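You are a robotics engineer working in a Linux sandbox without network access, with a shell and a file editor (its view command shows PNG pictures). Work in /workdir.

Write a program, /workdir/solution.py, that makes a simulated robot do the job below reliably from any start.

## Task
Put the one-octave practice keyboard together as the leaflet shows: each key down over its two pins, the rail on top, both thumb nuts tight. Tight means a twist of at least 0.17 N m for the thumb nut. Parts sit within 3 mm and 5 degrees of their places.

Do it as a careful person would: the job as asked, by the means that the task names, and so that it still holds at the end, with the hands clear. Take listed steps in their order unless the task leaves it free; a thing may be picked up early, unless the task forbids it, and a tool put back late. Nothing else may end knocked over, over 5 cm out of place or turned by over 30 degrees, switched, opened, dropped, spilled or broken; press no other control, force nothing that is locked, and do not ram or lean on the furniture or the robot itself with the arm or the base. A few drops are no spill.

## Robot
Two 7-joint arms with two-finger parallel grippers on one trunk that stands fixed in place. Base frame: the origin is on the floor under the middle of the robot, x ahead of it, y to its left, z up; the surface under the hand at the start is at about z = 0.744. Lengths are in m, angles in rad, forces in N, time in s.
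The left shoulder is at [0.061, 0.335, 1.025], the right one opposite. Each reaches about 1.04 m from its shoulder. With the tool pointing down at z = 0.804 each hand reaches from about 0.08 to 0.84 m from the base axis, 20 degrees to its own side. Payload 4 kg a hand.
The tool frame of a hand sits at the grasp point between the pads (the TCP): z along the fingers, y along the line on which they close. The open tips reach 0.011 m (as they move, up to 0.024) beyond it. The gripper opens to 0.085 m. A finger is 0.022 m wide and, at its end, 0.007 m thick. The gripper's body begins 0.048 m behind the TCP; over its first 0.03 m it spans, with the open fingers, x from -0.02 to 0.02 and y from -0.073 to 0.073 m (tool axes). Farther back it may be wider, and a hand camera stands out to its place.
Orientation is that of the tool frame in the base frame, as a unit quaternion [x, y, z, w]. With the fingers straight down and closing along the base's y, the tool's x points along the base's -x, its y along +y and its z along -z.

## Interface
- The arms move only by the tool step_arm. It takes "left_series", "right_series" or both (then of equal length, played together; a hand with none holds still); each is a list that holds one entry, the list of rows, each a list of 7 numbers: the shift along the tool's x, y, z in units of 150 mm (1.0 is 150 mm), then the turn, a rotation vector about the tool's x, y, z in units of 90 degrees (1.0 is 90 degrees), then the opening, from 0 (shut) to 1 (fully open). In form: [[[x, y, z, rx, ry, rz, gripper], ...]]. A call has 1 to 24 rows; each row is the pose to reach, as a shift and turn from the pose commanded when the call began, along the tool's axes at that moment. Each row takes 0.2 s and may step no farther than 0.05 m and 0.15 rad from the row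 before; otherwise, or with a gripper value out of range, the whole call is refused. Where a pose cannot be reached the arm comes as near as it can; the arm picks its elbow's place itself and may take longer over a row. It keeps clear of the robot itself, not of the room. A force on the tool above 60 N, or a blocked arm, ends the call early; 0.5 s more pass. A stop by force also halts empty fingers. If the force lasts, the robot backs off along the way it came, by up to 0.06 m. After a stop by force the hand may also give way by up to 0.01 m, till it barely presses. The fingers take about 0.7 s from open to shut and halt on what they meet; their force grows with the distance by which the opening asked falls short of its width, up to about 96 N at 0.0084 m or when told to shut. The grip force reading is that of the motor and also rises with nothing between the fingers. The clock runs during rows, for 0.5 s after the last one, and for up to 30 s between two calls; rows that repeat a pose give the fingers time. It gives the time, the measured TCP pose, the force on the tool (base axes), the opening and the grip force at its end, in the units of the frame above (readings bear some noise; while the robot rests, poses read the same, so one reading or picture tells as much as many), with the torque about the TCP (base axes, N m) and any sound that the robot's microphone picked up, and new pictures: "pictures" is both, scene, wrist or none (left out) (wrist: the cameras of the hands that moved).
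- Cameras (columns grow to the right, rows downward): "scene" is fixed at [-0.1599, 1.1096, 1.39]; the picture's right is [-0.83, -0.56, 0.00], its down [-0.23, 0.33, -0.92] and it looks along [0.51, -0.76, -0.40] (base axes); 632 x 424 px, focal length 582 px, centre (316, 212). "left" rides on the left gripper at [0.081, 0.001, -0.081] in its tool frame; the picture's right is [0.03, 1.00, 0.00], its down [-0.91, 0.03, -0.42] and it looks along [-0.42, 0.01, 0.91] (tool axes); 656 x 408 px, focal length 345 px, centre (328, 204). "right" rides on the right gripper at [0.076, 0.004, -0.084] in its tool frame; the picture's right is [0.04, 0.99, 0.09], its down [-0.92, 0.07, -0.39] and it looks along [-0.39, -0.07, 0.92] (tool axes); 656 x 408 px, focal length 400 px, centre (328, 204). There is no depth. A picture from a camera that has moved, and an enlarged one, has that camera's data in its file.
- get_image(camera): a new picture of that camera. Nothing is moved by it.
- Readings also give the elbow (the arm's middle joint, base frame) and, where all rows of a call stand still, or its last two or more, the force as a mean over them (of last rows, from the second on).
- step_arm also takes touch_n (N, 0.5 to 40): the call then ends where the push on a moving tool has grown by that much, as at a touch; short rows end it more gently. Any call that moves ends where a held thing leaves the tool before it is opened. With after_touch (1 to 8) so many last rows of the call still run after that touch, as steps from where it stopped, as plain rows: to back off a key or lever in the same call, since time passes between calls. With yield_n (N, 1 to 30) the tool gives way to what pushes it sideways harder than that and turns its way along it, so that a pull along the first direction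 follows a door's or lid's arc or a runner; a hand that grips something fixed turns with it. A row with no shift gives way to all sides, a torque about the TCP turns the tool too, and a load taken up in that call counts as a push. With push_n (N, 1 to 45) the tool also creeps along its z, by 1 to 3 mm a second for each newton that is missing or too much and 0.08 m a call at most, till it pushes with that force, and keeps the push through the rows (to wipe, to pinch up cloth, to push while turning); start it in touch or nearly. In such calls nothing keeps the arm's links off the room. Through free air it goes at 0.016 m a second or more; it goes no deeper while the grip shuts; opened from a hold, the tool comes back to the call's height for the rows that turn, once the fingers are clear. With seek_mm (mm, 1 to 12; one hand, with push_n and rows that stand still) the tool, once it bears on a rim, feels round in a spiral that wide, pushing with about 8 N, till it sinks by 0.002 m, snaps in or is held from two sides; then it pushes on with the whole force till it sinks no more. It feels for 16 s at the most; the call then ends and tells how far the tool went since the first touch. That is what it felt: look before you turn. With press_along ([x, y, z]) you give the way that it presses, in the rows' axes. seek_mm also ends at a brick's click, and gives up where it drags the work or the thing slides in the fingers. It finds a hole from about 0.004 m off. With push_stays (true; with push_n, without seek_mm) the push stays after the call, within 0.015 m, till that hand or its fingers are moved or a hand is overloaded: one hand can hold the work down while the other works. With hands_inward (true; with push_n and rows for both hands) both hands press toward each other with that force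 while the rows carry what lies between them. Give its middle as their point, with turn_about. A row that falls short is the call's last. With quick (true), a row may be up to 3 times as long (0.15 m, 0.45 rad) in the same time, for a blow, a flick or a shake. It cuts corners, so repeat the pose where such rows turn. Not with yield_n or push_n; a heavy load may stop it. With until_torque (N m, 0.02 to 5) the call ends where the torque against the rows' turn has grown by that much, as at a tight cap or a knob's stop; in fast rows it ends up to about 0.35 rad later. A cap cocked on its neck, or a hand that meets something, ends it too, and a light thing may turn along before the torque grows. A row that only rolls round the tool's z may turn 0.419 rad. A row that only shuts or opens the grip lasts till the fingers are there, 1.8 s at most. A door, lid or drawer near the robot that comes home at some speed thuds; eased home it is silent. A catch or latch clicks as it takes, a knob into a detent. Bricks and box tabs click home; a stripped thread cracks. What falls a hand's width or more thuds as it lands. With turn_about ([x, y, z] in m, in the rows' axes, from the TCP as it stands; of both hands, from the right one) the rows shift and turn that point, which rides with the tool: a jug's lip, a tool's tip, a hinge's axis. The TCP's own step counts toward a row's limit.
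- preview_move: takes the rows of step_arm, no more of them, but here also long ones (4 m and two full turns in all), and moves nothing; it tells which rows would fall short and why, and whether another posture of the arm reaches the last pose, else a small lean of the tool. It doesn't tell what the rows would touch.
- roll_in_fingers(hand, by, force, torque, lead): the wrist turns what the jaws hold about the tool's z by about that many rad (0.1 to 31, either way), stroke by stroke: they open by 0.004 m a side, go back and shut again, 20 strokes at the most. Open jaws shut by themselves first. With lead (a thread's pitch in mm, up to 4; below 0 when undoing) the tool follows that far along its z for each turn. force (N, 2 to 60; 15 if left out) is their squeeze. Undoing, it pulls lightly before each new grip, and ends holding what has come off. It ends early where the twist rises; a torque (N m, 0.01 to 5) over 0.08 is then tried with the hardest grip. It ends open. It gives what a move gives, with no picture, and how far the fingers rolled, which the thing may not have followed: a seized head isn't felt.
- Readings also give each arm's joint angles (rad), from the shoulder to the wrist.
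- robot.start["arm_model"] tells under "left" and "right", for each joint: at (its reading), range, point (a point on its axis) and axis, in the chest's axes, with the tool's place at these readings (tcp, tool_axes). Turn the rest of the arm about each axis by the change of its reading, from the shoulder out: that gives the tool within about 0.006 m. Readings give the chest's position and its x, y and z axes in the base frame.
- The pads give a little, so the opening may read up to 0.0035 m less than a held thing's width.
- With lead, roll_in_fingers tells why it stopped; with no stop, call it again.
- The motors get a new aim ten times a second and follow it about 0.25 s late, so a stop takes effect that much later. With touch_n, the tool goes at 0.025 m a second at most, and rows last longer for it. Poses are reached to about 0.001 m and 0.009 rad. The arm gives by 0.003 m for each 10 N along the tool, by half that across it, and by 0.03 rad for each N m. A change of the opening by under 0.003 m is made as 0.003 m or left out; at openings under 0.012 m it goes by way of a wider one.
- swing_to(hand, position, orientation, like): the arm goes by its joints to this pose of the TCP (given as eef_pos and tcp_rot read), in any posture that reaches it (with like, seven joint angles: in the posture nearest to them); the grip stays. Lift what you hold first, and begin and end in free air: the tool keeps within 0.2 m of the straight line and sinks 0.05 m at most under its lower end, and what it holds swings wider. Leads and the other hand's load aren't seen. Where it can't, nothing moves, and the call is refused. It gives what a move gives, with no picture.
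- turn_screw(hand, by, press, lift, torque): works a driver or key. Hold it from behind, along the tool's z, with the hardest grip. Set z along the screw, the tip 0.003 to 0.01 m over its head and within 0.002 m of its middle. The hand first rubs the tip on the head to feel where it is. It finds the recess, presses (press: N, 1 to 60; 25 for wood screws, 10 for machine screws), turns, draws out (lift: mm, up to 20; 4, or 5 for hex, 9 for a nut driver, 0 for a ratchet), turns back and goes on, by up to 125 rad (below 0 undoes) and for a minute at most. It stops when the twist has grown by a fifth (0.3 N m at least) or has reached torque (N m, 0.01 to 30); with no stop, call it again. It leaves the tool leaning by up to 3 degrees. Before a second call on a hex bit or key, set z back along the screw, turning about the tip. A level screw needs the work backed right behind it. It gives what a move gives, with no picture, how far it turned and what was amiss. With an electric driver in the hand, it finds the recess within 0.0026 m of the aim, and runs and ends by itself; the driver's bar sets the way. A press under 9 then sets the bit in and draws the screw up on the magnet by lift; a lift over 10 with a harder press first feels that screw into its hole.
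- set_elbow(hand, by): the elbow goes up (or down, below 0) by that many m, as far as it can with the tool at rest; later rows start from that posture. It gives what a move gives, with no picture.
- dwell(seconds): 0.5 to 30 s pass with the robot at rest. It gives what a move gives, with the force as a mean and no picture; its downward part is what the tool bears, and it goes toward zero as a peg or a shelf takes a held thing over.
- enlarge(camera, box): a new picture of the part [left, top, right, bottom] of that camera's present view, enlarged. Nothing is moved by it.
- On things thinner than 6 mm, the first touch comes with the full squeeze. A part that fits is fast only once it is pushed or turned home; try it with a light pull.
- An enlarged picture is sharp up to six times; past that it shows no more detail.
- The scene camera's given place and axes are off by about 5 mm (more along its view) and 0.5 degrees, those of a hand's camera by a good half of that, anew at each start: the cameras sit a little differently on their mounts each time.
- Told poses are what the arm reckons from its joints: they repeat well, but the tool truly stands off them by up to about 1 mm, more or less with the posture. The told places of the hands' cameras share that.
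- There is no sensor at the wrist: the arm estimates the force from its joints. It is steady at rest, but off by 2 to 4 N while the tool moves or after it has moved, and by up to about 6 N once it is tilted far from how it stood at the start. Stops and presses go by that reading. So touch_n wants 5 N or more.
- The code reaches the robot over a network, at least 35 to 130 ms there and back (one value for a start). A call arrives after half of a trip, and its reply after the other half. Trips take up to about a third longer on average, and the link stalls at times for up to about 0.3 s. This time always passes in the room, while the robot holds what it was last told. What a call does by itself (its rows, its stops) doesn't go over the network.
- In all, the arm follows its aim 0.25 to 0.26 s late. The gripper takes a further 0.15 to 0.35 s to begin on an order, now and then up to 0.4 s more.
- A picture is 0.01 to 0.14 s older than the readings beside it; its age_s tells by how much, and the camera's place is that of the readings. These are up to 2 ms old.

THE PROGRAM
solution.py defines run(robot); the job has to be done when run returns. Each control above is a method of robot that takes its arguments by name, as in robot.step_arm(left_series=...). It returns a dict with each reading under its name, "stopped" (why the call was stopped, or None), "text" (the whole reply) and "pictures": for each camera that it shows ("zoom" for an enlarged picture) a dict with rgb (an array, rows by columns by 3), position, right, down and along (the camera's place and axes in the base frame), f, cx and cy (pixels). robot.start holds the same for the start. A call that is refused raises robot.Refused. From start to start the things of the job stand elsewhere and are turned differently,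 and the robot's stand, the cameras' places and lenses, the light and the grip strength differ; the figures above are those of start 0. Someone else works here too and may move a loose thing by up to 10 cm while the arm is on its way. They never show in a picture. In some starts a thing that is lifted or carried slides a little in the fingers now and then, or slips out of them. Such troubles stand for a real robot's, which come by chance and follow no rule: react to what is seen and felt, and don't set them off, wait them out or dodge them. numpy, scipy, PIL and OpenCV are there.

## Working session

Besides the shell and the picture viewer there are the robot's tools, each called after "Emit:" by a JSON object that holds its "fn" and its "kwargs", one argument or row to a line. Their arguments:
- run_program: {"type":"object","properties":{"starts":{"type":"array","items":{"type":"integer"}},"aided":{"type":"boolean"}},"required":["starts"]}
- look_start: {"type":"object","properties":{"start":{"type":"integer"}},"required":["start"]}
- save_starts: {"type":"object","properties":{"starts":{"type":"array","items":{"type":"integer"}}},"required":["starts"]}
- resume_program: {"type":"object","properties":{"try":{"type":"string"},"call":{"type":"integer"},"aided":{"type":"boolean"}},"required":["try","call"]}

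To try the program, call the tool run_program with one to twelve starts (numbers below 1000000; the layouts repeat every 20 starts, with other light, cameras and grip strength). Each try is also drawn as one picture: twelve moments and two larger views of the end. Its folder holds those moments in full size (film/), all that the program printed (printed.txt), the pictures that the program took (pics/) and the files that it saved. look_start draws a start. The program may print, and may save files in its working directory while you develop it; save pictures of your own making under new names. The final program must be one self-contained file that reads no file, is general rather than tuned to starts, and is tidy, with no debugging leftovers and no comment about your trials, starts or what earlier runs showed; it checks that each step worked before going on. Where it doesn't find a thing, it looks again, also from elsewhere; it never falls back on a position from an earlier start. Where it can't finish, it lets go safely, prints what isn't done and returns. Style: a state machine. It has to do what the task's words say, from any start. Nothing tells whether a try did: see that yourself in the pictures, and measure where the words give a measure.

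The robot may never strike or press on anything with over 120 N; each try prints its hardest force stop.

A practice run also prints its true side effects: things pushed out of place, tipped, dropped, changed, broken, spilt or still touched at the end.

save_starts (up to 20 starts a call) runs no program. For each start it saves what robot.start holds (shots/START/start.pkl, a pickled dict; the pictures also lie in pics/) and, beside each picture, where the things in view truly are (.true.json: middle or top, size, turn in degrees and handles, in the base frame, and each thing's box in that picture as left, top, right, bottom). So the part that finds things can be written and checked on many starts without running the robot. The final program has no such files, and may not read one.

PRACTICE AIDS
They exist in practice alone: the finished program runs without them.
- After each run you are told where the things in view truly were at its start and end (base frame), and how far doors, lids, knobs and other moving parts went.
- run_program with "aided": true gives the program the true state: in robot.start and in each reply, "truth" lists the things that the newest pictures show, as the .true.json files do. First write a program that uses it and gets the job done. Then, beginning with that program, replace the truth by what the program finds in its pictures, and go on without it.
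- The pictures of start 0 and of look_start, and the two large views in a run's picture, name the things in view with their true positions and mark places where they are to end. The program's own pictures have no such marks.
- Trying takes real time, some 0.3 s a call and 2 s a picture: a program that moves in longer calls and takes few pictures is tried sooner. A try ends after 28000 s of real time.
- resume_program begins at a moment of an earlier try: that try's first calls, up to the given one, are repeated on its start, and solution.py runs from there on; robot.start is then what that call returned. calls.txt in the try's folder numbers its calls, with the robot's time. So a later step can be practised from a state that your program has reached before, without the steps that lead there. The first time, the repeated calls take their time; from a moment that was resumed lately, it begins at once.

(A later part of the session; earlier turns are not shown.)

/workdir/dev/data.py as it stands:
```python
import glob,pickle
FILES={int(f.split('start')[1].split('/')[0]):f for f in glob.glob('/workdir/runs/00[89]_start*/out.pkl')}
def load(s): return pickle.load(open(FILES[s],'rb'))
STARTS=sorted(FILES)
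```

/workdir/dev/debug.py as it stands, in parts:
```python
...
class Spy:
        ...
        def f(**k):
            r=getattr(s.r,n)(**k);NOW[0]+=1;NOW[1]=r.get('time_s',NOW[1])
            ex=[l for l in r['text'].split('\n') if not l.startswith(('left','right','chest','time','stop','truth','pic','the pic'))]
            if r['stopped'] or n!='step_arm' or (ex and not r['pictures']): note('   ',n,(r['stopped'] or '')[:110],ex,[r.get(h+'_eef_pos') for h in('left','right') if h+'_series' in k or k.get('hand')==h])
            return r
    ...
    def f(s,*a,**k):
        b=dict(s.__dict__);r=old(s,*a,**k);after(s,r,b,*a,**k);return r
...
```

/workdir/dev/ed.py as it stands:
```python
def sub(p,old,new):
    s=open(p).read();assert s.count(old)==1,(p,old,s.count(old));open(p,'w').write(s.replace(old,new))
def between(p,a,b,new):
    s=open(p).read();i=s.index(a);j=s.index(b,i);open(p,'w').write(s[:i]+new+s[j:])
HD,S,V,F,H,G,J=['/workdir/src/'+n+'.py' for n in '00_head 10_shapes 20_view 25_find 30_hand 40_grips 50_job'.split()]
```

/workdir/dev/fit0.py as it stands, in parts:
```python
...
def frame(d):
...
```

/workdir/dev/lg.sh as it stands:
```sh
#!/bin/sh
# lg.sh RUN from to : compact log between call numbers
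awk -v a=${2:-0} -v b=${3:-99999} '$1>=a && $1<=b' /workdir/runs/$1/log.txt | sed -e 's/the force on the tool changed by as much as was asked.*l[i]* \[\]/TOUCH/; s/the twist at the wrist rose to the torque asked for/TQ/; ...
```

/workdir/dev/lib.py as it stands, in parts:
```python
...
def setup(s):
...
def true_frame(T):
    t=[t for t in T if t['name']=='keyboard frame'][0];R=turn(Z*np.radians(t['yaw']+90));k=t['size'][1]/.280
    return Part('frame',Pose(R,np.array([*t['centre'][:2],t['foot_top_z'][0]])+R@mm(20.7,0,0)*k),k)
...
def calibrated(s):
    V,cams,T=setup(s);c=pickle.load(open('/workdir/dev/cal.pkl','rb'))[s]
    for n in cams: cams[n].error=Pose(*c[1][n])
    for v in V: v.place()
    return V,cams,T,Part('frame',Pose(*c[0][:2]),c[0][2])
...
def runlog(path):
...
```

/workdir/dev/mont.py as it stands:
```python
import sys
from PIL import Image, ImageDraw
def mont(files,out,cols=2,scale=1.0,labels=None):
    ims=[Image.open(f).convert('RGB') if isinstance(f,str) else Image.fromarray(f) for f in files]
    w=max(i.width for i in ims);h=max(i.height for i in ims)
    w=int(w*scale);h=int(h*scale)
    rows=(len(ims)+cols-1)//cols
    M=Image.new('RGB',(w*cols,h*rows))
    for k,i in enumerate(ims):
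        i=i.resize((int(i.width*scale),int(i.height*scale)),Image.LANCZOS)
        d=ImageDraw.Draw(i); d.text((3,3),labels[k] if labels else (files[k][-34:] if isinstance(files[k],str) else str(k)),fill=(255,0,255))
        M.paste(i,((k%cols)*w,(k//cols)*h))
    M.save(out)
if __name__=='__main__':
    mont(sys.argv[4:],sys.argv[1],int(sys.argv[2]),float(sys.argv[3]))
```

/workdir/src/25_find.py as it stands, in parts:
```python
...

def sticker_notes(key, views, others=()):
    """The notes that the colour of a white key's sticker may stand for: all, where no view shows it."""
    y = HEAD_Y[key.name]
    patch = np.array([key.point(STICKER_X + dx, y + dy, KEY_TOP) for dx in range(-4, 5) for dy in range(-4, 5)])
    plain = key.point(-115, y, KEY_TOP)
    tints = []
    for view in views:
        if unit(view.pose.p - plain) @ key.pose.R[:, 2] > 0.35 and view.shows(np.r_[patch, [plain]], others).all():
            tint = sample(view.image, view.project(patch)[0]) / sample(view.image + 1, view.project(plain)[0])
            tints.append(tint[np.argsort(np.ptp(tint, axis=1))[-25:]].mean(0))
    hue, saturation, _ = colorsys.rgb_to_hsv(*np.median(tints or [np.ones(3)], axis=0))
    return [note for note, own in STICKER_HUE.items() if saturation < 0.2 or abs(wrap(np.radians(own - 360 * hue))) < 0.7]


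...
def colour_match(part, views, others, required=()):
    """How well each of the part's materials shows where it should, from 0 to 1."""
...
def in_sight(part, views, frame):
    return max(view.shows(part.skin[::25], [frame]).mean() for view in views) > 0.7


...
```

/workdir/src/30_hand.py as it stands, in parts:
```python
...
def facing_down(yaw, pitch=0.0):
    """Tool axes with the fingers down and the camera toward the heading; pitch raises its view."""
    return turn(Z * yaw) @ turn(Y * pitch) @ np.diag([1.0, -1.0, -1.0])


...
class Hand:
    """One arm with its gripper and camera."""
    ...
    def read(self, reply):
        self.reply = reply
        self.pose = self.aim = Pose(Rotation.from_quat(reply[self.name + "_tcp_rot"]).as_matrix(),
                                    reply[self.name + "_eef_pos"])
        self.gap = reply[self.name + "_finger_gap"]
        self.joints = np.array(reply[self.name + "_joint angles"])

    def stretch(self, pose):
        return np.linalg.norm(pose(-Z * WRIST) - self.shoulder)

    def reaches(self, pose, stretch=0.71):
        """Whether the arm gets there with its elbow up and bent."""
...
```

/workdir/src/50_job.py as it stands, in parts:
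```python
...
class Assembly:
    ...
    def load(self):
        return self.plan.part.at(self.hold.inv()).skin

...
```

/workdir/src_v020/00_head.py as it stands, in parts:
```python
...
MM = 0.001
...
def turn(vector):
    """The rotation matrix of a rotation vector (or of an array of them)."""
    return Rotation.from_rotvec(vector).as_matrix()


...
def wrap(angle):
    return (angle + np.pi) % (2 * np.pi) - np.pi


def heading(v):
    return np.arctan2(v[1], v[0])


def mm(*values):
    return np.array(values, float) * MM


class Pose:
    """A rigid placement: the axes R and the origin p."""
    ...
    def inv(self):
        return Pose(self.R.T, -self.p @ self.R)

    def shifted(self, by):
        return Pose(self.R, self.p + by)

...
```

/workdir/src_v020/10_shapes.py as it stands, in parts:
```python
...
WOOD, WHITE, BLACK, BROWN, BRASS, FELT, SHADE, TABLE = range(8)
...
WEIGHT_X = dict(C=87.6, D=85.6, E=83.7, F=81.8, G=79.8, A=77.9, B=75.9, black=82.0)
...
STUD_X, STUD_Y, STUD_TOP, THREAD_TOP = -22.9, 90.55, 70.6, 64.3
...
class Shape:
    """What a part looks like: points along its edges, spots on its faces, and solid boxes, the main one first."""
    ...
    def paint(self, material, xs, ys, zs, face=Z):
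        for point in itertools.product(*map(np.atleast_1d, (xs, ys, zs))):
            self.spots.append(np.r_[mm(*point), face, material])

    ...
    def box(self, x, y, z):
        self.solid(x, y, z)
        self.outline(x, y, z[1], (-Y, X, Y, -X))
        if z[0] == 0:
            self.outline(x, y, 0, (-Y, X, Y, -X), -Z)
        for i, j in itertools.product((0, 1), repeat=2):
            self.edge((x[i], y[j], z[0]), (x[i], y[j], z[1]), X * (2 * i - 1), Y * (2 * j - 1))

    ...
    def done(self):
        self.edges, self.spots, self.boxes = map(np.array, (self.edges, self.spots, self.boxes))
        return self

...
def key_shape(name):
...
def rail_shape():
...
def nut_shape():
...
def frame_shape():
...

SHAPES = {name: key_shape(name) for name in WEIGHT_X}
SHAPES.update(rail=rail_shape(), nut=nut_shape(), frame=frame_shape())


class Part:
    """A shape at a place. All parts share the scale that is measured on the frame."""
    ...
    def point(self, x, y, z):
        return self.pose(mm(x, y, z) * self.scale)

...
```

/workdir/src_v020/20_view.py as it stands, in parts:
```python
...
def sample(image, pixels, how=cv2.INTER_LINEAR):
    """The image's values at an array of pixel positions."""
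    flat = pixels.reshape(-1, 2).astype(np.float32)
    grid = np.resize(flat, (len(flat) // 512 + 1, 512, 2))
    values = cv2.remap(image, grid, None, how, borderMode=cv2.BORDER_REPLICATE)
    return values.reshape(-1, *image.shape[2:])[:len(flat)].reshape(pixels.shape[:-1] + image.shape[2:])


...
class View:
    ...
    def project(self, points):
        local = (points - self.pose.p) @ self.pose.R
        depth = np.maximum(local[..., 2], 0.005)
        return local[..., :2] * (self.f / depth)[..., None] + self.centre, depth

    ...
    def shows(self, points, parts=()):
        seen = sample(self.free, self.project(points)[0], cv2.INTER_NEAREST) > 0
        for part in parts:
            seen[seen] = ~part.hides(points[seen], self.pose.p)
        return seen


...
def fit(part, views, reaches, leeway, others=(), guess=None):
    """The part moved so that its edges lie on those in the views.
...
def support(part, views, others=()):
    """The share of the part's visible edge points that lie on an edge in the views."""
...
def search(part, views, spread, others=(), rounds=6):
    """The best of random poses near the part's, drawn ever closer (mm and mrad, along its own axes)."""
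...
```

Emit:
{"fn": "run_program", "kwargs": {
  "starts": [101,110,116],
  "aided": true
}}

```text
start 101: the program ran to its end; ended at 440 s after 134 calls; force stops 0; side effects: the hand isn't clear of keys frame; picture: runs/023_start101/film.png
truly, at the start (base frame, m): keyboard frame middle [0.529, 0.072, 0.782], turned -86.0 degrees; white key middle [0.486, 0.508, 0.774], turned -84.0 degrees; white key middle [0.504, 0.463, 0.774], turned 92.0 degrees; white key middle [0.495, 0.419, 0.774], turned -84.0 degrees; white key middle [0.531, 0.227, 0.774], turned -85.0 degrees; white key middle [0.502, 0.381, 0.774], turned 94.0 degrees; white key middle [0.508, 0.284, 0.774], turned -84.0 degrees; white key middle [0.515, 0.336, 0.774], turned 90.0 degrees; black key middle [0.578, -0.082, 0.774], turned 72.0 degrees; black key middle [0.547, -0.131, 0.775], turned 86.0 degrees; black key middle [0.547, -0.179, 0.775], turned 93.0 degrees; black key middle [0.549, -0.221, 0.775], turned 93.0 degrees; black key middle [0.552, -0.273, 0.775], turned -88.0 degrees; key rail middle [0.549, -0.328, 0.768], turned 16.0 degrees; thumb nut middle [0.648, -0.365, 0.761], turned 61.0 degrees; thumb nut middle [0.584, -0.401, 0.753], turned 165.0 degrees
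truly, at the end (base frame, m): keyboard frame middle [0.571, 0.066, 0.782], turned -112.0 degrees; white key middle [0.486, 0.508, 0.774], turned -84.0 degrees; white key middle [0.504, 0.464, 0.774], turned 92.0 degrees; white key middle [0.495, 0.419, 0.774], turned -84.0 degrees; white key middle [0.531, 0.227, 0.774], turned -85.0 degrees; white key middle [0.502, 0.381, 0.774], turned 94.0 degrees; white key middle [0.508, 0.284, 0.774], turned -84.0 degrees; white key middle [0.515, 0.336, 0.774], turned 90.0 degrees; black key middle [0.576, -0.094, 0.774], turned 68.0 degrees; black key middle [0.543, -0.142, 0.775], turned 84.0 degrees; black key middle [0.541, -0.189, 0.775], turned 90.0 degrees; black key middle [0.541, -0.232, 0.775], turned 90.0 degrees; black key middle [0.543, -0.284, 0.775], turned -91.0 degrees; key rail middle [0.569, 0.067, 0.798], turned 69.0 degrees; thumb nut middle [0.535, -0.019, 0.814], turned 138.0 degrees; thumb nut middle [0.584, -0.404, 0.753], turned 165.0 degrees
RIF None 13.998 -0.0011985215638302682 -0.04 -1.763 [91, 247.9]
RIF None 13.963 -0.002598521563830336 -0.21 -2.939 [92, 309.1]
RIF it turns too hard, or the strokes slip, at about 0.54 N m 8.011 -0.003898521563830304 -0.18 0.932 [93, 377.6]
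open -0.18 ((171.0, 0.814), -102.0)
 shut 0.03 ((171.0, 0.814), -102.0) 0.0229 63.0 102.6
    0.32/169.0/100.4 0.57/167.0/97.7 0.50/164.0/94.9
 open -0.18 ((164.0, 0.814), -104.0) 93.9
 shut 0.18 ((164.0, 0.814), -104.0) 0.0229 62.5 94.3
    0.37/162.0/91.9 0.21/159.0/89.4 0.20/157.0/86.3 0.33/154.0/83.1
 open -0.11 ((154.0, 0.814), -110.0) 82.6
 shut 0.17 ((153.0, 0.814), -110.0) 0.0229 63.3 83.0
    0.34/151.0/80.6 0.52/149.0/78.0 0.62/147.0/75.3 0.31/145.0/72.1 0.78/144.0/69.2
 open -0.09 ((144.0, 0.814), -112.0) 68.2
 shut 0.49 ((144.0, 0.814), -111.0) 0.0235 62.7 68.5
    0.34/143.0/66.3 0.06/142.0/63.4 0.19/141.0/60.5 0.46/140.0/57.7 0.16/139.0/54.7 0.28/139.0/51.7
 open -0.16 ((139.0, 0.814), -112.0) 51.1
 shut -0.01 ((139.0, 0.814), -112.0) 0.0244 62.4 51.2
    0.11/138.0/48.8 0.17/138.0/45.9 0.18/138.0/42.9 0.29/138.0/40.1 -0.08/138.0/37.1 -0.09/138.0/33.8 -0.24/138.0/31.0
 open -0.29 ((138.0, 0.814), -112.0) 30.9
DONE 13 pics 29 real 504 cpu 29

start 110: the program ran to its end; ended at 450 s after 145 calls; force stops 0; side effects: the hand isn't clear of keys nut1; picture: runs/023_start110/film.png
truly, at the start (base frame, m): keyboard frame middle [0.452, 0.147, 0.777], turned -84.0 degrees; white key middle [0.41, 0.412, 0.769], turned 98.0 degrees; white key middle [0.4, 0.283, 0.769], turned -84.0 degrees; white key middle [0.38, 0.469, 0.769], turned 96.0 degrees; white key middle [0.366, 0.52, 0.769], turned 108.0 degrees; white key middle [0.395, 0.332, 0.769], turned 96.0 degrees; white key middle [0.391, 0.371, 0.769], turned -84.0 degrees; black key middle [0.522, -0.04, 0.77], turned -84.0 degrees; black key middle [0.527, -0.252, 0.77], turned 93.0 degrees; black key middle [0.52, -0.115, 0.77], turned 94.0 degrees; black key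 middle [0.524, -0.181, 0.77], turned 94.0 degrees; black key middle [0.542, -0.221, 0.77], turned 93.0 degrees; key rail middle [0.502, -0.08, 0.765], turned -180.0 degrees; thumb nut middle [0.681, -0.17, 0.748], turned -100.0 degrees; thumb nut middle [0.615, -0.293, 0.756], turned -60.0 degrees; black key board middle [0.513, -0.172, 0.749], turned -84.0 degrees
truly, at the end (base frame, m): keyboard frame middle [0.451, 0.146, 0.777], turned -84.0 degrees; white key middle [0.41, 0.412, 0.769], turned 98.0 degrees; white key middle [0.38, 0.469, 0.769], turned 96.0 degrees; white key middle [0.366, 0.52, 0.769], turned 108.0 degrees; white key middle [0.395, 0.332, 0.769], turned 96.0 degrees; white key middle [0.391, 0.371, 0.769], turned -84.0 degrees; black key middle [0.522, -0.04, 0.77], turned -84.0 degrees; black key middle [0.527, -0.252, 0.77], turned 93.0 degrees; black key middle [0.52, -0.115, 0.77], turned 94.0 degrees; black key middle [0.524, -0.181, 0.77], turned 94.0 degrees; black key middle [0.542, -0.221, 0.77], turned 93.0 degrees; key rail middle [0.449, 0.147, 0.792], turned 96.0 degrees; thumb nut middle [0.459, 0.056, 0.808], turned 71.0 degrees; black key board middle [0.513, -0.172, 0.749], turned -84.0 degrees; leaflet middle [0.783, 0.154, 0.874], turned -74.0 degrees; white key board middle [0.386, 0.415, 0.749], turned -84.0 degrees
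RIF None 13.998 -0.0024378605025998645 0.03 0.517 [102, 272.3]
RIF None 13.998 -0.0051378605025999 -0.21 1.679 [103, 332.5]
RIF it turns too hard, or the strokes slip, at about 0.56 N m 7.749 -0.005837860502599934 -0.09 0.614 [104, 389.5]
open -0.09 ((76.0, 0.808), -84.0)
 shut -0.03 ((76.0, 0.808), -84.0) 0.0223 30.8 -82.1
    0.30/76.0/-84.7 0.49/75.0/-87.3 0.21/75.0/-90.4
 open -0.01 ((75.0, 0.808), -84.0) -91.0
 shut 0.03 ((75.0, 0.808), -84.0) 0.0233 31.2 -90.8
    0.20/74.0/-93.1 0.11/74.0/-96.2 0.08/74.0/-99.0 0.14/74.0/-101.8
 open 0.06 ((74.0, 0.808), -84.0) -102.3
 shut 0.11 ((74.0, 0.808), -84.0) 0.024 30.1 -102.3
    0.19/73.0/-104.7 -0.06/73.0/-107.5 0.10/73.0/-110.6 0.03/73.0/-113.6 0.04/73.0/-116.7
 open -0.01 ((73.0, 0.808), -84.0) -116.7
 shut -0.06 ((73.0, 0.808), -84.0) 0.0235 30.1 -116.8
    0.15/73.0/-119.2 0.02/73.0/-122.2 -0.11/74.0/-125.1 0.09/74.0/-127.5 0.07/73.0/-130.5 0.37/73.0/-133.0
 open 0.11 ((73.0, 0.808), -84.0) -133.5
 shut 0.29 ((73.0, 0.808), -84.0) 0.0228 30.8 -133.2
    0.30/72.0/-136.1 0.30/72.0/-139.0 0.18/72.0/-141.9 0.30/71.0/-144.8 0.16/71.0/-147.5 0.19/71.0/-150.5 0.23/71.0/-153.4
 open 0.12 ((71.0, 0.808), -84.0) -153.9
DONE 13 pics 32 real 486 cpu 34

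start 116: the program ran to its end; ended at 444 s after 134 calls; force stops 0; side effects: the hand isn't clear of keys rail; picture: runs/023_start116/film.png
truly, at the start (base frame, m): keyboard frame middle [0.443, 0.074, 0.779], turned -80.0 degrees; white key middle [0.334, 0.596, 0.761], turned -165.0 degrees; white key middle [0.419, 0.314, 0.772], turned -84.0 degrees; white key middle [0.417, 0.224, 0.772], turned -85.0 degrees; white key middle [0.425, 0.273, 0.772], turned 91.0 degrees; white key middle [0.381, 0.451, 0.772], turned 105.0 degrees; white key middle [0.395, 0.349, 0.772], turned 100.0 degrees; white key middle [0.402, 0.407, 0.772], turned -82.0 degrees; black key middle [0.493, -0.106, 0.773], turned 95.0 degrees; black key middle [0.515, -0.152, 0.773], turned 97.0 degrees; black key middle [0.505, -0.201, 0.773], turned 103.0 degrees; black key middle [0.524, -0.237, 0.773], turned 97.0 degrees; black key middle [0.514, -0.275, 0.773], turned 94.0 degrees; key rail middle [0.496, -0.344, 0.768], turned -175.0 degrees; thumb nut middle [0.643, -0.312, 0.758], turned -80.0 degrees; thumb nut middle [0.55, -0.376, 0.758], turned -55.0 degrees
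truly, at the end (base frame, m): keyboard frame middle [0.443, 0.073, 0.779], turned -80.0 degrees; white key middle [0.334, 0.596, 0.761], turned -165.0 degrees; white key middle [0.419, 0.314, 0.772], turned -84.0 degrees; white key middle [0.417, 0.224, 0.772], turned -85.0 degrees; white key middle [0.425, 0.273, 0.772], turned 91.0 degrees; white key middle [0.381, 0.451, 0.772], turned 105.0 degrees; white key middle [0.395, 0.349, 0.772], turned 100.0 degrees; white key middle [0.402, 0.407, 0.772], turned -82.0 degrees; black key middle [0.493, -0.106, 0.773], turned 95.0 degrees; black key middle [0.515, -0.152, 0.773], turned 97.0 degrees; black key middle [0.505, -0.201, 0.773], turned 103.0 degrees; black key middle [0.524, -0.237, 0.773], turned 97.0 degrees; black key middle [0.514, -0.275, 0.773], turned 94.0 degrees; key rail middle [0.441, 0.073, 0.795], turned 100.0 degrees; thumb nut middle [0.457, -0.017, 0.811], turned -88.0 degrees; black key board middle [0.502, -0.243, 0.751], turned -83.0 degrees
RIF None 13.998 -0.00236248262401606 -0.06 -1.728 [91, 253.0]
RIF None 13.998 -0.003762482624016017 -0.09 -2.875 [92, 313.8]
RIF it turns too hard, or the strokes slip, at about 0.46 N m 9.948 -0.005462482624016052 -0.13 -0.993 [93, 382.6]
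open -0.13 ((-85.0, 0.811), -80.0)
 shut 0.0 ((-85.0, 0.811), -80.0) 0.0236 32.4 -25.0
    0.04/-85.0/-27.4 0.20/-86.0/-30.3 0.06/-86.0/-33.4
 open -0.12 ((-86.0, 0.811), -80.0) -33.9
 shut -0.07 ((-86.0, 0.811), -80.0) 0.024 32.5 -33.8
    0.21/-86.0/-36.4 0.24/-86.0/-39.0 0.03/-86.0/-42.3 -0.05/-86.0/-45.0
 open -0.15 ((-86.0, 0.811), -80.0) -45.0
 shut -0.13 ((-86.0, 0.811), -80.0) 0.0244 32.8 -45.0
    0.06/-86.0/-47.6 0.02/-86.0/-50.9 -0.09/-86.0/-53.9 -0.24/-86.0/-56.6 -0.09/-86.0/-59.7
 open 0.07 ((-86.0, 0.811), -80.0) -59.7
 shut -0.07 ((-86.0, 0.811), -80.0) 0.0228 33.3 -59.9
    -0.02/-86.0/-62.2 0.14/-86.0/-64.6 0.11/-86.0/-67.5 0.38/-87.0/-70.6 0.15/-87.0/-73.4 0.06/-88.0/-76.1
 open -0.13 ((-88.0, 0.811), -80.0) -76.7
 shut -0.12 ((-88.0, 0.811), -80.0) 0.024 33.0 -76.5
    0.01/-88.0/-79.3 0.09/-88.0/-81.8 -0.03/-88.0/-84.9 -0.05/-88.0/-87.9 -0.09/-88.0/-90.8 -0.18/-88.0/-93.8 -0.09/-88.0/-96.4
 open -0.12 ((-88.0, 0.811), -80.0) -96.4
DONE 13 pics 29 real 485 cpu 34
```

```bash
cd /workdir; python - <<'E'
exec(open('/workdir/dev/lib.py').read())
import types
for s in STARTS:
    V,cams,T=setup(s);f=true_frame(T)
    H=[Hand(types.SimpleNamespace(start=load(s)['start']),n) for n in('left','right')]
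    o=[]
    for h in H:
        t=Pose(f.pose.R@facing_down(0),f.point(STUD_X,STUD_Y*h.side,95))
        R=f.pose.R@turn(-X*.4*h.side)@facing_down(0);u=Pose(R,f.point(-110,86*h.side,42)-R[:,2]*.024)
        o+=['%.3f %d | %.3f %d'%(h.stretch(t.shifted(Z*.04)),h.reaches(t.shifted(Z*.04)),h.stretch(u),h.reaches(u))]
    print(s,f.pose.p,o)
E
grep -h -B1 -E "CHOOSE left thumb|WITHDRAW|INSPECT" runs/02[02]*/log.txt | grep seated | sed 's/.*nut//' | cut -c1-20 | tr '\n' ' '; dev/lg.sh 022_start111 160 240 250
```

```text
0 [0.54 0.01 0.74] ['0.562 1 | 0.450 1', '0.538 1 | 0.369 1']
1 [0.55 0.07 0.75] ['0.520 1 | 0.375 1', '0.595 1 | 0.443 1']
2 [0.54 0.03 0.75] ['0.530 1 | 0.382 1', '0.564 1 | 0.414 1']
3 [0.45 0.1  0.74] ['0.434 1 | 0.306 1', '0.523 1 | 0.355 1']
4 [0.5  0.01 0.73] ['0.511 1 | 0.375 1', '0.512 1 | 0.352 1']
5 [0.5  0.19 0.74] ['0.416 1 | 0.263 1', '0.644 1 | 0.510 1']
6 [0.48 0.14 0.74] ['0.433 1 | 0.293 1', '0.590 1 | 0.437 1']
7 [0.55 0.09 0.73] ['0.525 1 | 0.405 1', '0.592 1 | 0.431 1']
8 [0.54 0.01 0.74] ['0.524 1 | 0.354 1', '0.570 1 | 0.453 1']
9 [0.61 0.05 0.75] ['0.564 1 | 0.402 1', '0.648 1 | 0.529 1']
10 [0.47 0.15 0.74] ['0.425 1 | 0.288 1', '0.583 1 | 0.422 1']
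11 [0.43 0.11 0.73] ['0.396 1 | 0.253 1', '0.522 1 | 0.355 1']
12 [0.53 0.12 0.74] ['0.475 1 | 0.317 1', '0.619 1 | 0.488 1']
13 [0.59 0.1  0.75] ['0.543 1 | 0.396 1', '0.641 1 | 0.495 1']
14 [0.56 0.06 0.74] ['0.530 1 | 0.377 1', '0.596 1 | 0.457 1']
15 [0.64 0.07 0.73] ['0.626 1 | 0.532 1', '0.644 1 | 0.477 1']
16 [0.46 0.08 0.74] ['0.436 1 | 0.274 1', '0.536 1 | 0.385 1']
17 [0.55 0.06 0.74] ['0.538 1 | 0.414 1', '0.576 1 | 0.409 1']
18 [0.52 0.04 0.74] ['0.520 1 | 0.396 1', '0.538 1 | 0.368 1']
19 [ 0.48 -0.06  0.73] ['0.525 1 | 0.366 1', '0.461 1 | 0.311 1']
40 [0.54 0.01 0.74] ['0.563 1 | 0.451 1', '0.539 1 | 0.370 1']
42 [0.54 0.03 0.75] ['0.531 1 | 0.382 1', '0.564 1 | 0.415 1']
 [0.21 0.75 0.34] [   [0.1  0.07 0.5 ] [0  [0.56 0.41 0.85] [   [0.11 0.11 1.07] [   [0.16 0.28 0.27] [   [0.01 0.01 0.89] [   [0.53 0.34 0.05] [   [0.03 0.13 0.6 ] [0  [0.12 0.34 0.26] [   [0.23 0.27 0.66] [0  [0.02 0.17 0.32] [-  [0.6  0.09 0.13] [   [0.23 0.12 0.1 ] [   [0.19 0.21 0.29] [0  [0.34 0.35 1.23] [   [0.2  0.05 0.22] [   [0.29 0.29 0.36] [   [0.49 0.13 0.39] [0  [0.25 0.15 0.08] [   [0.24 0.26 0.06] [   [0.27 0.3  0.88] [0  [0.08 0.1  0.01] [   [0.33 0.17 0.66] [0  [0.38 0.22 0.27] [   [0.12 0.02 0.48] [0  [0.21 0.36 0.03] [   [0.48 0.31 0.52] [0  [0.08 0.03 0.45] [   [0.22 0.06 0.66] [   [0.19 0.29 0.11] [   [0.26 0.02 0.58] [   [0.14 0.2  0.19] [   [0.38 0.1  0.02] [   162 323.5 grip pic 42 [ 0.48 0.23 1.39 0.9 14.95 -0.5 ] 0.84
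 162 323.5 frame pic 42 True [-0.2 -0.36 0.36 0.79 0.02 -1.29] 0.77
 165 326.8 grip pic 43 [ 0.53 0.28 1.5 0.14 14.53 -0.3 ] 0.84
 165 326.8 frame pic 43 True [-0.11 -0.2 0.08 -0.88 -0.47 -0.39] 0.76
 168 329.8 grip pic 44 [ 0.49 0.12 1.41 6.08 15.14 -0.57] 0.82
 169 331.1 lower True [-0.42 0.37 7.12 -7.95 -2.96 -5.25] [1.6, 0.7, 0.6]
 171 334.6 CHECK black key left of E
 172 335.3 frame pic 45 True [ 0.19 0.04 -0.16 0.27 -0. 0.82] 0.74
 172 335.3 seated pic 45 black [0.31 0.14 0.89] [-0.31 -0.09 0.33] 0.80 col 1.00
 172 335.3 CHOOSE key F [-1.06 0.48 -0.91 1.53 0.19] [ 1.04 0.93 0.43 1.25 -0.6 ]
 172 335.3 plan F(411 319 747 h3 t0 q0.88) left cost 0.00 x 35 rot [0. 0. 0.] slant 0.00 open 23.3 
 172 335.3 TAKE key F
 179 349.2 refine [-0.17 0.42 0.08 -4.07 -4.42 -0.68] 0.86
 179 349.2 close pic 47 F(411 320 747 h3 t0 q0.00) sup 0.90 col 1.00
 182 355.0 squeeze pic 47 12.3 0.0124 26.0 [2.5, -0.1, -0.2]
 184 357.5 SEAT key F [-0.52 0.58 -0.76 0.81 -0.6 ] [-0.05 0.41 0.73 1.51 0.76]
 186 359.8 step_arm stopped in row 5 (left hand): the held thing left the tool; the commanded pose is now the measured one [] [[0.4617, 0.1803, 0.8561]]
 186 359.8 SETBACK
 186 359.8 RECOVER key F
 186 359.8 SURVEY key F
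 192 367.3 frame pic 50 True [0.38 0.12 0.22 0.78 0.9 0.37] 0.86
 192 367.3 seated pic 50 F [0.24 0.58 1.85] [ 0.23 0.14 -1.33] 0.40 col 0.12
 192 367.3 scan pic 50 [0.46 0.18 0.86] new gone hints nut(510 232 740 h-172 t76 q0.62)
 198 404.4 frame pic 53 True [-0.09 -0.19 -0.09 -2.18 -0.62 -0.73] 0.84
 198 404.4 seated pic 53 F [ 1.26 0.5 18.82] [ 0.9 0.34 -9.19] 0.42 col 0.12
 198 404.4 scan pic 53 [0.41 0.11 0.73] new gone hints nut(507 250 746 h5 t111 q0.60)
 204 437.7 frame pic 56 True [ 0.09 -0.08 -0.24 0.65 -0.17 -0.1 ] 0.83
 204 437.7 seated pic 56 F [0.19 0.76 1.3 ] [0.19 0.57 0.47] 0.42 col 0.12
 204 437.7 scan pic 56 [0.57 0.11 0.73] new gone hints nut(519 151 774 h0 t0 q0.39)
 210 457.1 frame pic 59 True [-0.07 0.48 0.26 -0.12 0.64 0.99] 0.83
 210 457.1 seated pic 59 F [0.62 1.25 0.29] [0.62 0.67 0.14] 0.42 col 0.10
 210 457.1 scan pic 59 [0.4 0.31 0.73] new gone hints B(440 188 816 h3 t176 q0.54)
 216 486.0 frame pic 62 True [-0.18 -0.42 -0.5 -0.36 -0.61 -0.39] 0.80
 216 486.0 seated pic 62 F [0.02 0.87 0.6 ] [-0.02 0.54 -0.57] 0.46 col 0.23
 216 486.0 scan pic 62 [0.26 0.1 0.73] new gone hints
 223 513.6 frame pic 65 True [-0.74 -0.55 0.03 1.09 2.17 1.53] 0.72
 223 513.6 seated pic 65 F [0.27 0.37 0.55] [0.26 0.34 0.04] 0.40 col 0.07
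 223 513.6 scan pic 65 [ 0.42 -0.1 0.73] new gone hints
 230 538.0 scan pic 68 [0.25 0.41 0.73] new gone hints
 236 548.6 scan pic 71 [0.39 0.55 0.73] new gone hints nut(586 700 788 h67 t82 q0.53)
```

```bash
cd /workdir && python - <<'E'
exec(open('/workdir/dev/lib.py').read())
V=runlog('022_start111');W=runlog('022_start101')
mont([V[i].rgb for i in (48,49,50,57,59)]+[W[107].rgb],'/workdir/pics/a.png',3,labels='48 49 50 57 59 101:107'.split())
E
```

```text
(no output)
```

View /workdir/pics/a.png

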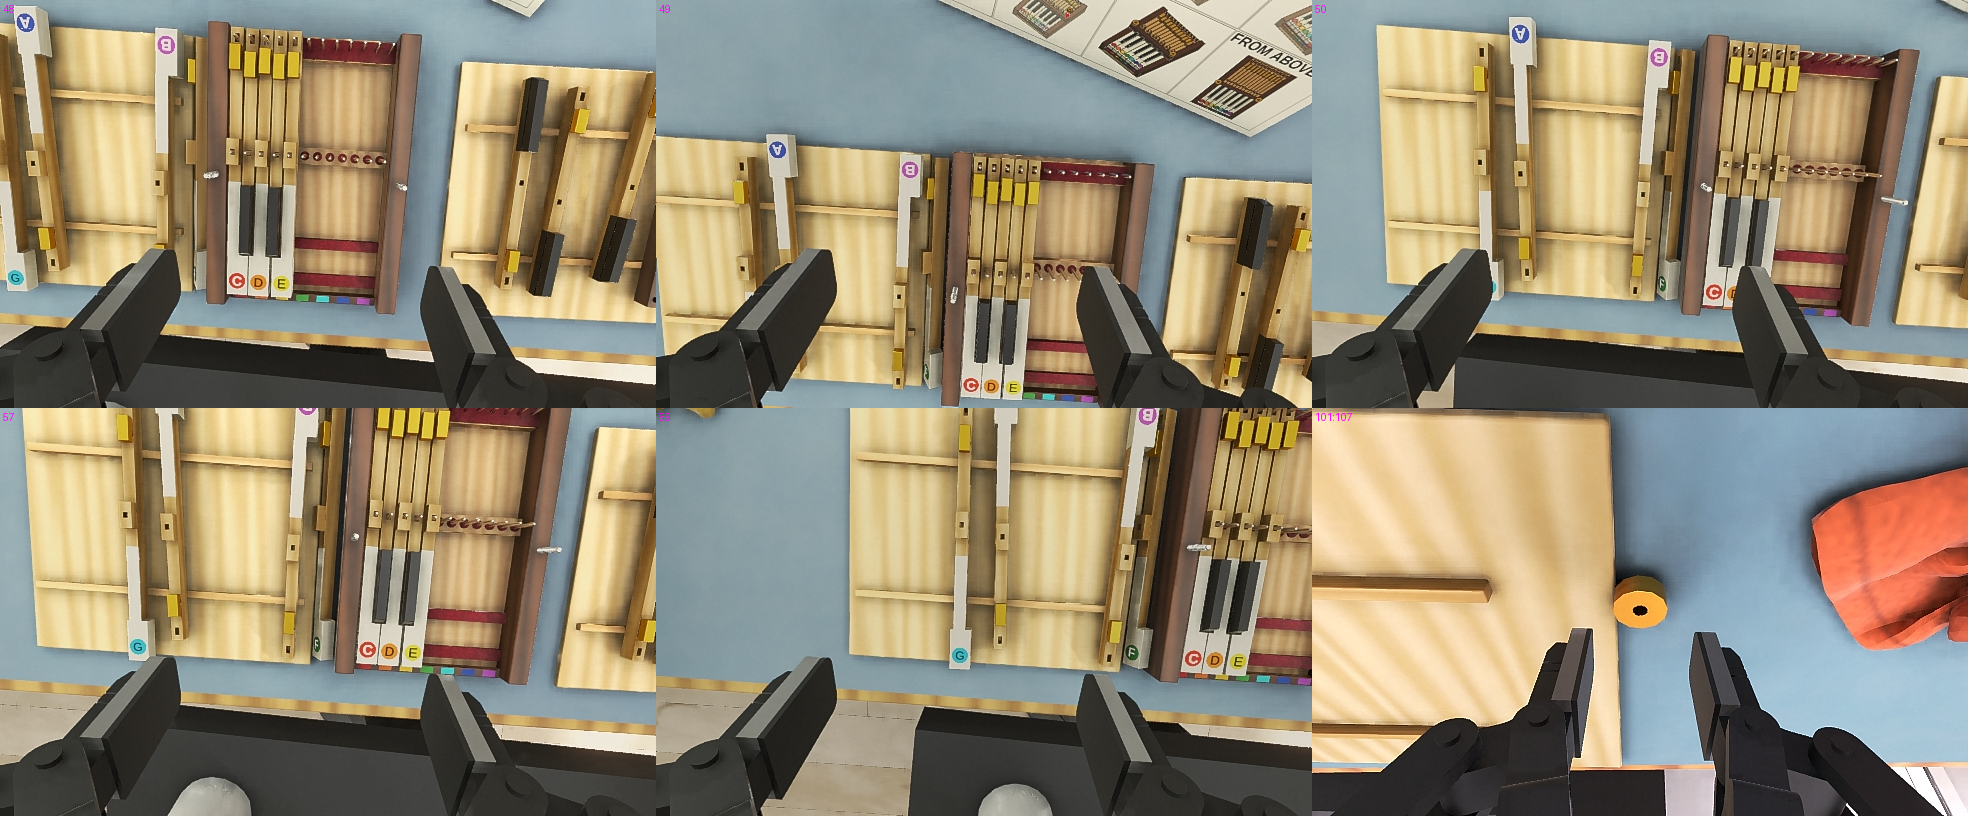

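```bash
cd /workdir; python - <<'E'
exec(open('/workdir/dev/lib.py').read())
ims=[]
for s in STARTS:
    V,cams,T,f=calibrated(s);o=[]
    for t in T:
        if 'board' in t['name'] and 'frame' not in t['name']:
            o.append('%s %s at %s h%.0f'%(t['name'][0],(np.array(t['size'])*1000/f.scale).round(),(f.pose.inv()(np.array(t['centre']))*1000).round(),np.degrees(wrap(np.radians(t['yaw']+90)-heading(f.pose.R[:,0])))))
            if s in(3,9):
                P=Pose(turn(Z*np.radians(t['yaw']+90)),[*t['centre'][:2],f.pose.p[2]])
                g=np.stack(np.meshgrid(np.arange(150,-150,-.5),np.arange(200,-200,-.5),[16.],indexing='ij'),-1)[:,:,0]*MM*f.scale
                v=max(V,key=lambda v:v.shows(P(g[::20,::20].reshape(-1,3))).mean()-np.linalg.norm((v.pose.p-P.p)[:2]))
                ims.append(sample(v.rgb,v.project(P(g))[0]))
    print(s,*o)
print(T[1]);print({t['name'] for t in T})
mont(ims,'/workdir/pics/a.png',2)
E
```

```text
0 w [307. 278.  15.] at [-59. 277.   7.] h3 b [307. 278.  15.] at [ -22. -320.    7.] h3
1 w [307. 278.  16.] at [-28. 303.   8.] h2 b [307. 278.  16.] at [ -46. -297.    9.] h-1
2 w [307. 278.  15.] at [-64. 291.   7.] h-1 b [307. 278.  15.] at [ -59. -295.    7.] h5
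3 w [308. 279.  15.] at [-15. 281.   7.] h4 b [308. 279.  15.] at [  14. -312.    7.] h9
4 w [308. 278.  15.] at [-29. 299.   7.] h-0 b [308. 278.  15.] at [ -25. -289.    7.] h8
5 w [309. 280.  16.] at [ 20. 283.   7.] h-10 b [309. 280.  16.] at [ -74. -287.    7.] h3
6 w [308. 279.  15.] at [-72. 284.   7.] h0 b [308. 279.  15.] at [ -32. -331.    7.] h9
7 b [308. 278.  15.] at [ -72. -294.    7.] h-8 w [308. 278.  15.] at [ -6. 283.   7.] h-5
8 w [307. 279.  16.] at [ 24. 332.   8.] h-7 b [307. 279.  16.] at [ -26. -297.    8.] h-1
9 w [308. 279.  15.] at [ 11. 301.   8.] h7 b [308. 279.  15.] at [ -69. -301.    8.] h-7
10 w [309. 280.  15.] at [-58. 274.   8.] h-0 b [309. 280.  15.] at [   5. -323.    8.] h-0
11 w [309. 279.  16.] at [-25. 288.   8.] h0 b [309. 279.  16.] at [ -32. -316.    8.] h0
12 w [307. 278.  15.] at [-12. 303.   7.] h-10 b [307. 278.  15.] at [ -57. -285.    7.] h-7
13
14 w [307. 278.  15.] at [-34. 312.   7.] h-0 b [307. 278.  15.] at [  -5. -281.    7.] h4
15 w [308. 279.  16.] at [-61. 287.   7.] h3 b [308. 279.  16.] at [ -24. -334.    7.] h-6
16 w [308. 279.  16.] at [ -7. 286.   6.] h-5 b [308. 279.  16.] at [ -21. -322.    7.] h-3
17 w [307. 278.  15.] at [-20. 301.   7.] h-4 b [307. 278.  15.] at [ -81. -313.    7.] h-4
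18 b [306. 278.  16.] at [ -36. -324.    7.] h7 w [306. 278.  16.] at [-86. 297.   8.] h0
19 w [309. 281.  16.] at [-27. 315.   6.] h-5 b [309. 281.  16.] at [ -43. -286.    6.] h-1
40 w [308. 279.  15.] at [-60. 277.   7.] h3 b [308. 279.  15.] at [ -21. -320.    7.] h3
42 w [307. 278.  15.] at [-65. 292.   7.] h-1 b [307. 278.  15.] at [ -61. -295.    8.] h5
{'name': 'white key', 'centre': [0.554, 0.519, 0.758], 'size': [0.022, 0.266, 0.025], 'yaw': 99.0, 'tilt': 0, 'foot_top_z': [0.746, 0.771]}
{'white key board', 'thumb nut', 'leaflet', 'black key board', 'white key', 'key rail', 'keyboard frame', 'black key'}
```

View /workdir/pics/a.png

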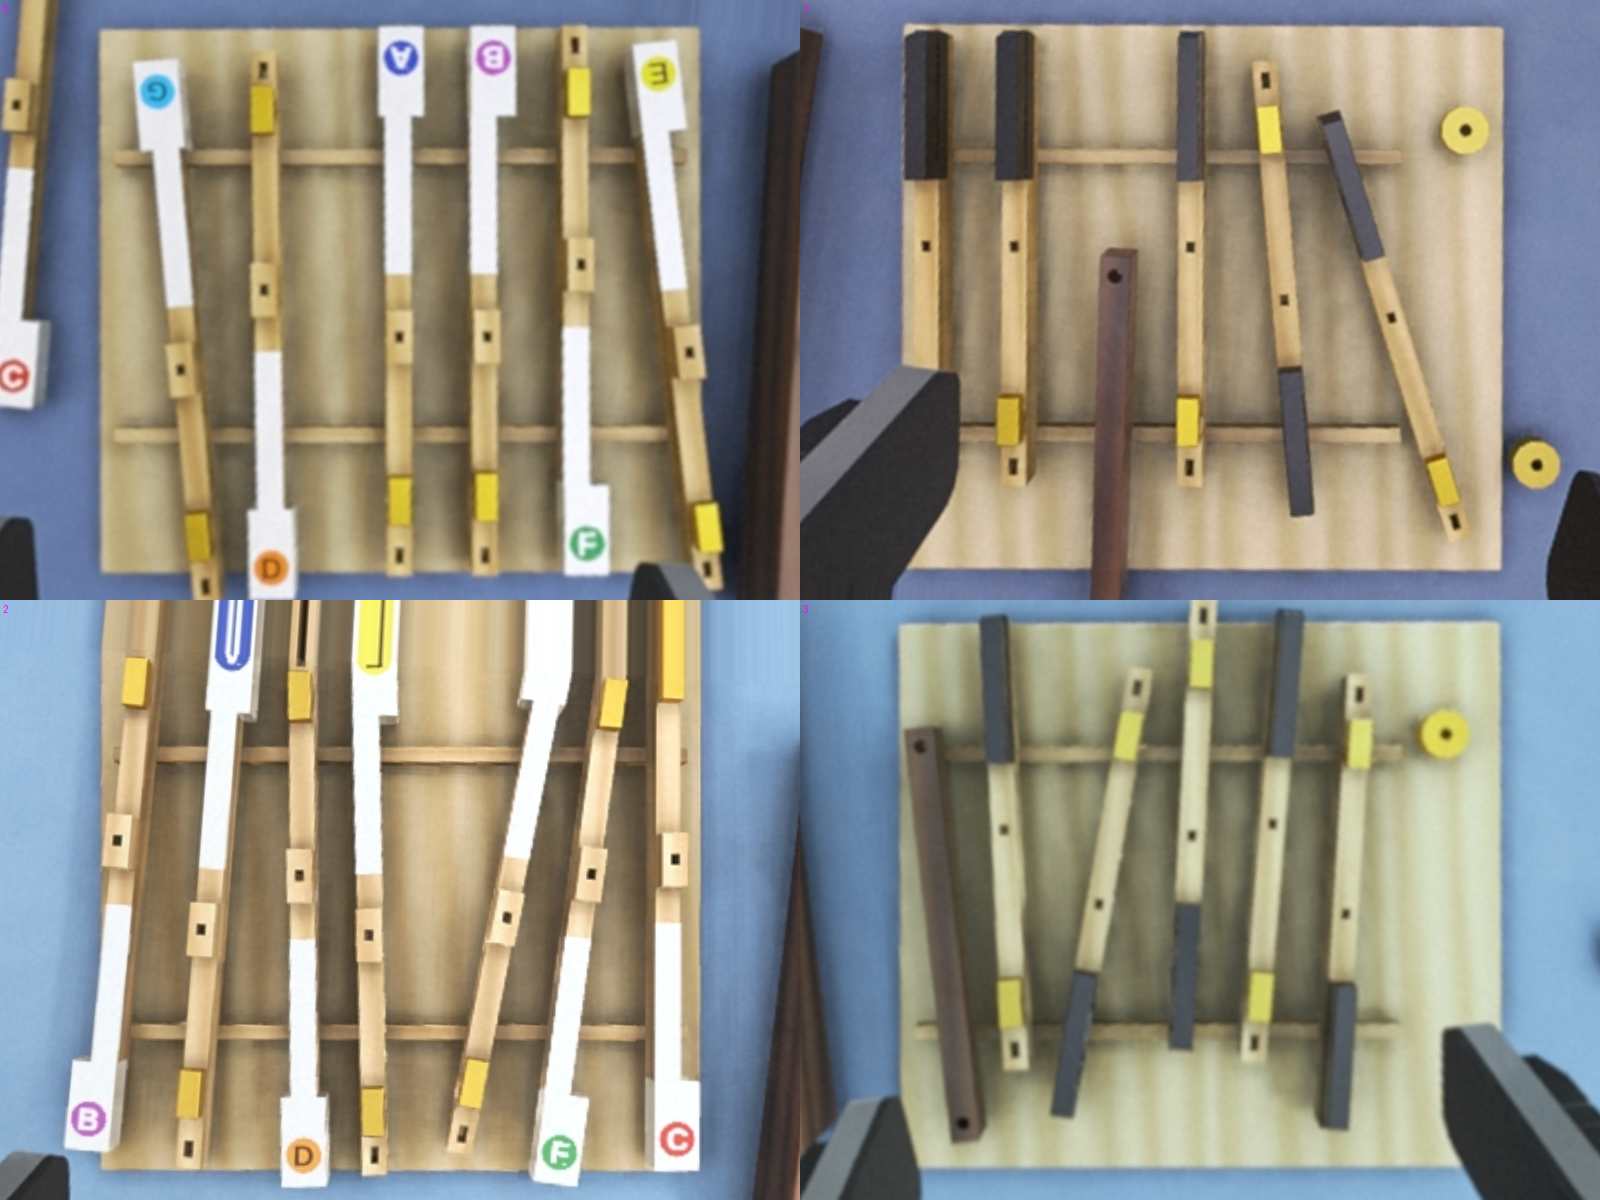

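```bash
cd /workdir && python - <<'E'
exec(open('/workdir/dev/ed.py').read())
sub(S,'''SHAPES = {name: key_shape(name) for name in WEIGHT_X}
SHAPES.update(rail=rail_shape(), nut=nut_shape(), frame=frame_shape())
''','''def board_shape(rib_end):
    """A board with two ribs, on which parts are laid out."""
    shape = Shape(WOOD)
    shape.box((-139.5, 139.5), (-154, 154), (0.1, 7.8))
    for side in (-1, 1):
        shape.box((69.5 * side - 3, 69.5 * side + 3), (rib_end, 143), (7.3, 15.5))
        for material, beyond, z in ((WOOD, -25, 7.8), (WOOD, -6, 7.8), (TABLE, 9, 0), (TABLE, 25, 0)):
            shape.paint(material, (139.5 + beyond) * side, np.linspace(-120, 120, 6), z)
            shape.paint(material, np.linspace(-110, 110, 6), (154 + beyond) * side, z)
    return shape.done()


SHAPES = {name: key_shape(name) for name in WEIGHT_X}
SHAPES.update(rail=rail_shape(), nut=nut_shape(), frame=frame_shape())
SHAPES.update(left_board=board_shape(-143), right_board=board_shape(-100))
''')
sub(F,'''def sticker_notes(''','''def find_board(side, frame, views):
    """The board on that side of the frame, or None if the views do not show it."""
    beside = Part("left_board" if side > 0 else "right_board", frame.pose @ Pose(p=mm(-30, 300 * side, 0)), frame.scale)
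    if not in_sight(beside, views, frame):
        return None
    found = [search(beside, views, (50, 40, 0, 0, 0, 150), [frame], rounds=10)[0] for _ in range(3)]
    found = [fit(board, views, (3, 2, 1.5, 1), (10, 10, 0.5, 1, 1, 50), [frame]) for board in found]
    board = max(found, key=lambda board: support(board, views, [frame]))
    return board if support(board, views, [frame]) > 0.0 else None


def sticker_notes(''')
E
cat > dev/t_board.py <<'E'
exec(open('/workdir/dev/lib.py').read())
for s in STARTS:
    V,cams,T,f=calibrated(s);o=[]
    for side,hand,nm in((1,'left','white key board'),(-1,'right','black key board')):
        W=[v for v in V if v.hand==hand and v.tag in('survey',)]
        t=[t for t in T if t['name']==nm]
        for w in (W[:3],W[-3:]):
            t0=time.time();b=find_board(side,f,w)
            if b is None: o.append('   -   ');continue
            e=(b.pose.p[:2]-t[0]['centre'][:2])*1000 if t else [np.nan]*2
            o.append('[%.0f %.0f s%.2f c%.2f]'%(*e,support(b,w,[f]),colour_match(b,w,[f])))
    print(s,*o,'%.1fs'%(time.time()-t0),len(W))
E
python dev/t_board.py
```

```text
0 [2 -1 s0.40 c1.00] [2 -1 s0.42 c1.00] [1 -0 s0.37 c1.00] [1 -0 s0.37 c1.00] 0.4s 3
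1 [2 -0 s0.44 c1.00] [2 -0 s0.43 c1.00] [2 1 s0.46 c1.00] [2 1 s0.46 c1.00] 0.4s 3
2 [1 1 s0.47 c1.00] [1 1 s0.47 c1.00] [1 1 s0.49 c1.00] [1 1 s0.49 c1.00] 0.4s 3
3 [2 -0 s0.48 c1.00] [2 -0 s0.48 c1.00] [2 0 s0.49 c1.00] [2 0 s0.49 c1.00] 0.3s 3
4 [2 1 s0.47 c1.00] [2 1 s0.47 c1.00] [2 1 s0.49 c1.00] [2 1 s0.49 c1.00] 0.3s 3
5 [1 -1 s0.49 c1.00] [1 -1 s0.49 c1.00] [2 1 s0.51 c1.00] [2 1 s0.50 c1.00] 0.4s 3
6 [3 0 s0.43 c1.00] [2 0 s0.42 c1.00] [3 0 s0.45 c1.00] [3 0 s0.45 c1.00] 0.4s 3
7 [3 -1 s0.43 c1.00] [3 -1 s0.44 c1.00] [1 -1 s0.47 c1.00] [2 -1 s0.47 c1.00] 0.3s 3
8 [2 0 s0.40 c1.00] [2 0 s0.41 c1.00] [1 1 s0.38 c1.00] [1 1 s0.38 c1.00] 0.4s 3
9 [2 2 s0.40 c1.00] [3 2 s0.40 c1.00] [2 -0 s0.44 c1.00] [2 -0 s0.50 c1.00] 0.4s 3
10 [4 1 s0.40 c1.00] [4 1 s0.39 c1.00] [2 1 s0.45 c1.00] [2 1 s0.45 c1.00] 0.3s 3
11 [2 1 s0.46 c1.00] [2 1 s0.46 c1.00] [2 -0 s0.44 c1.00] [2 -0 s0.44 c1.00] 0.4s 3
12 [2 -0 s0.50 c1.00] [2 -0 s0.50 c1.00] [2 1 s0.47 c1.00] [2 1 s0.46 c1.00] 0.3s 3
13 [nan nan s0.45 c1.00] [nan nan s0.47 c1.00] [nan nan s0.46 c1.00] [nan nan s0.48 c1.00] 0.4s 3
14 [2 -0 s0.46 c1.00] [2 0 s0.45 c1.00] [2 1 s0.44 c1.00] [2 1 s0.44 c1.00] 0.3s 3
15 [3 -1 s0.37 c1.00] [3 -0 s0.39 c1.00] [2 -0 s0.49 c1.00] [2 -0 s0.49 c1.00] 0.4s 3
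16 [2 -0 s0.39 c1.00] [2 -0 s0.40 c1.00] [2 1 s0.50 c1.00] [2 1 s0.48 c1.00] 0.4s 3
17 [2 1 s0.49 c1.00] [2 1 s0.48 c1.00] [2 -0 s0.53 c1.00] [2 0 s0.53 c1.00] 0.4s 3
18 [3 -1 s0.44 c1.00] [3 -1 s0.44 c1.00] [2 -1 s0.49 c1.00] [2 -1 s0.49 c1.00] 0.4s 3
19 [2 -2 s0.42 c0.95] [2 -2 s0.42 c0.95] [2 -0 s0.41 c1.00] [2 -0 s0.43 c1.00] 0.4s 3
40 [2 -1 s0.46 c1.00] [2 -1 s0.44 c1.00] [2 -1 s0.48 c1.00] [2 -1 s0.48 c1.00] 0.4s 3
42 [2 1 s0.47 c1.00] [2 0 s0.51 c1.00] [1 0 s0.53 c1.00] [2 0 s0.52 c1.00] 0.4s 3
```

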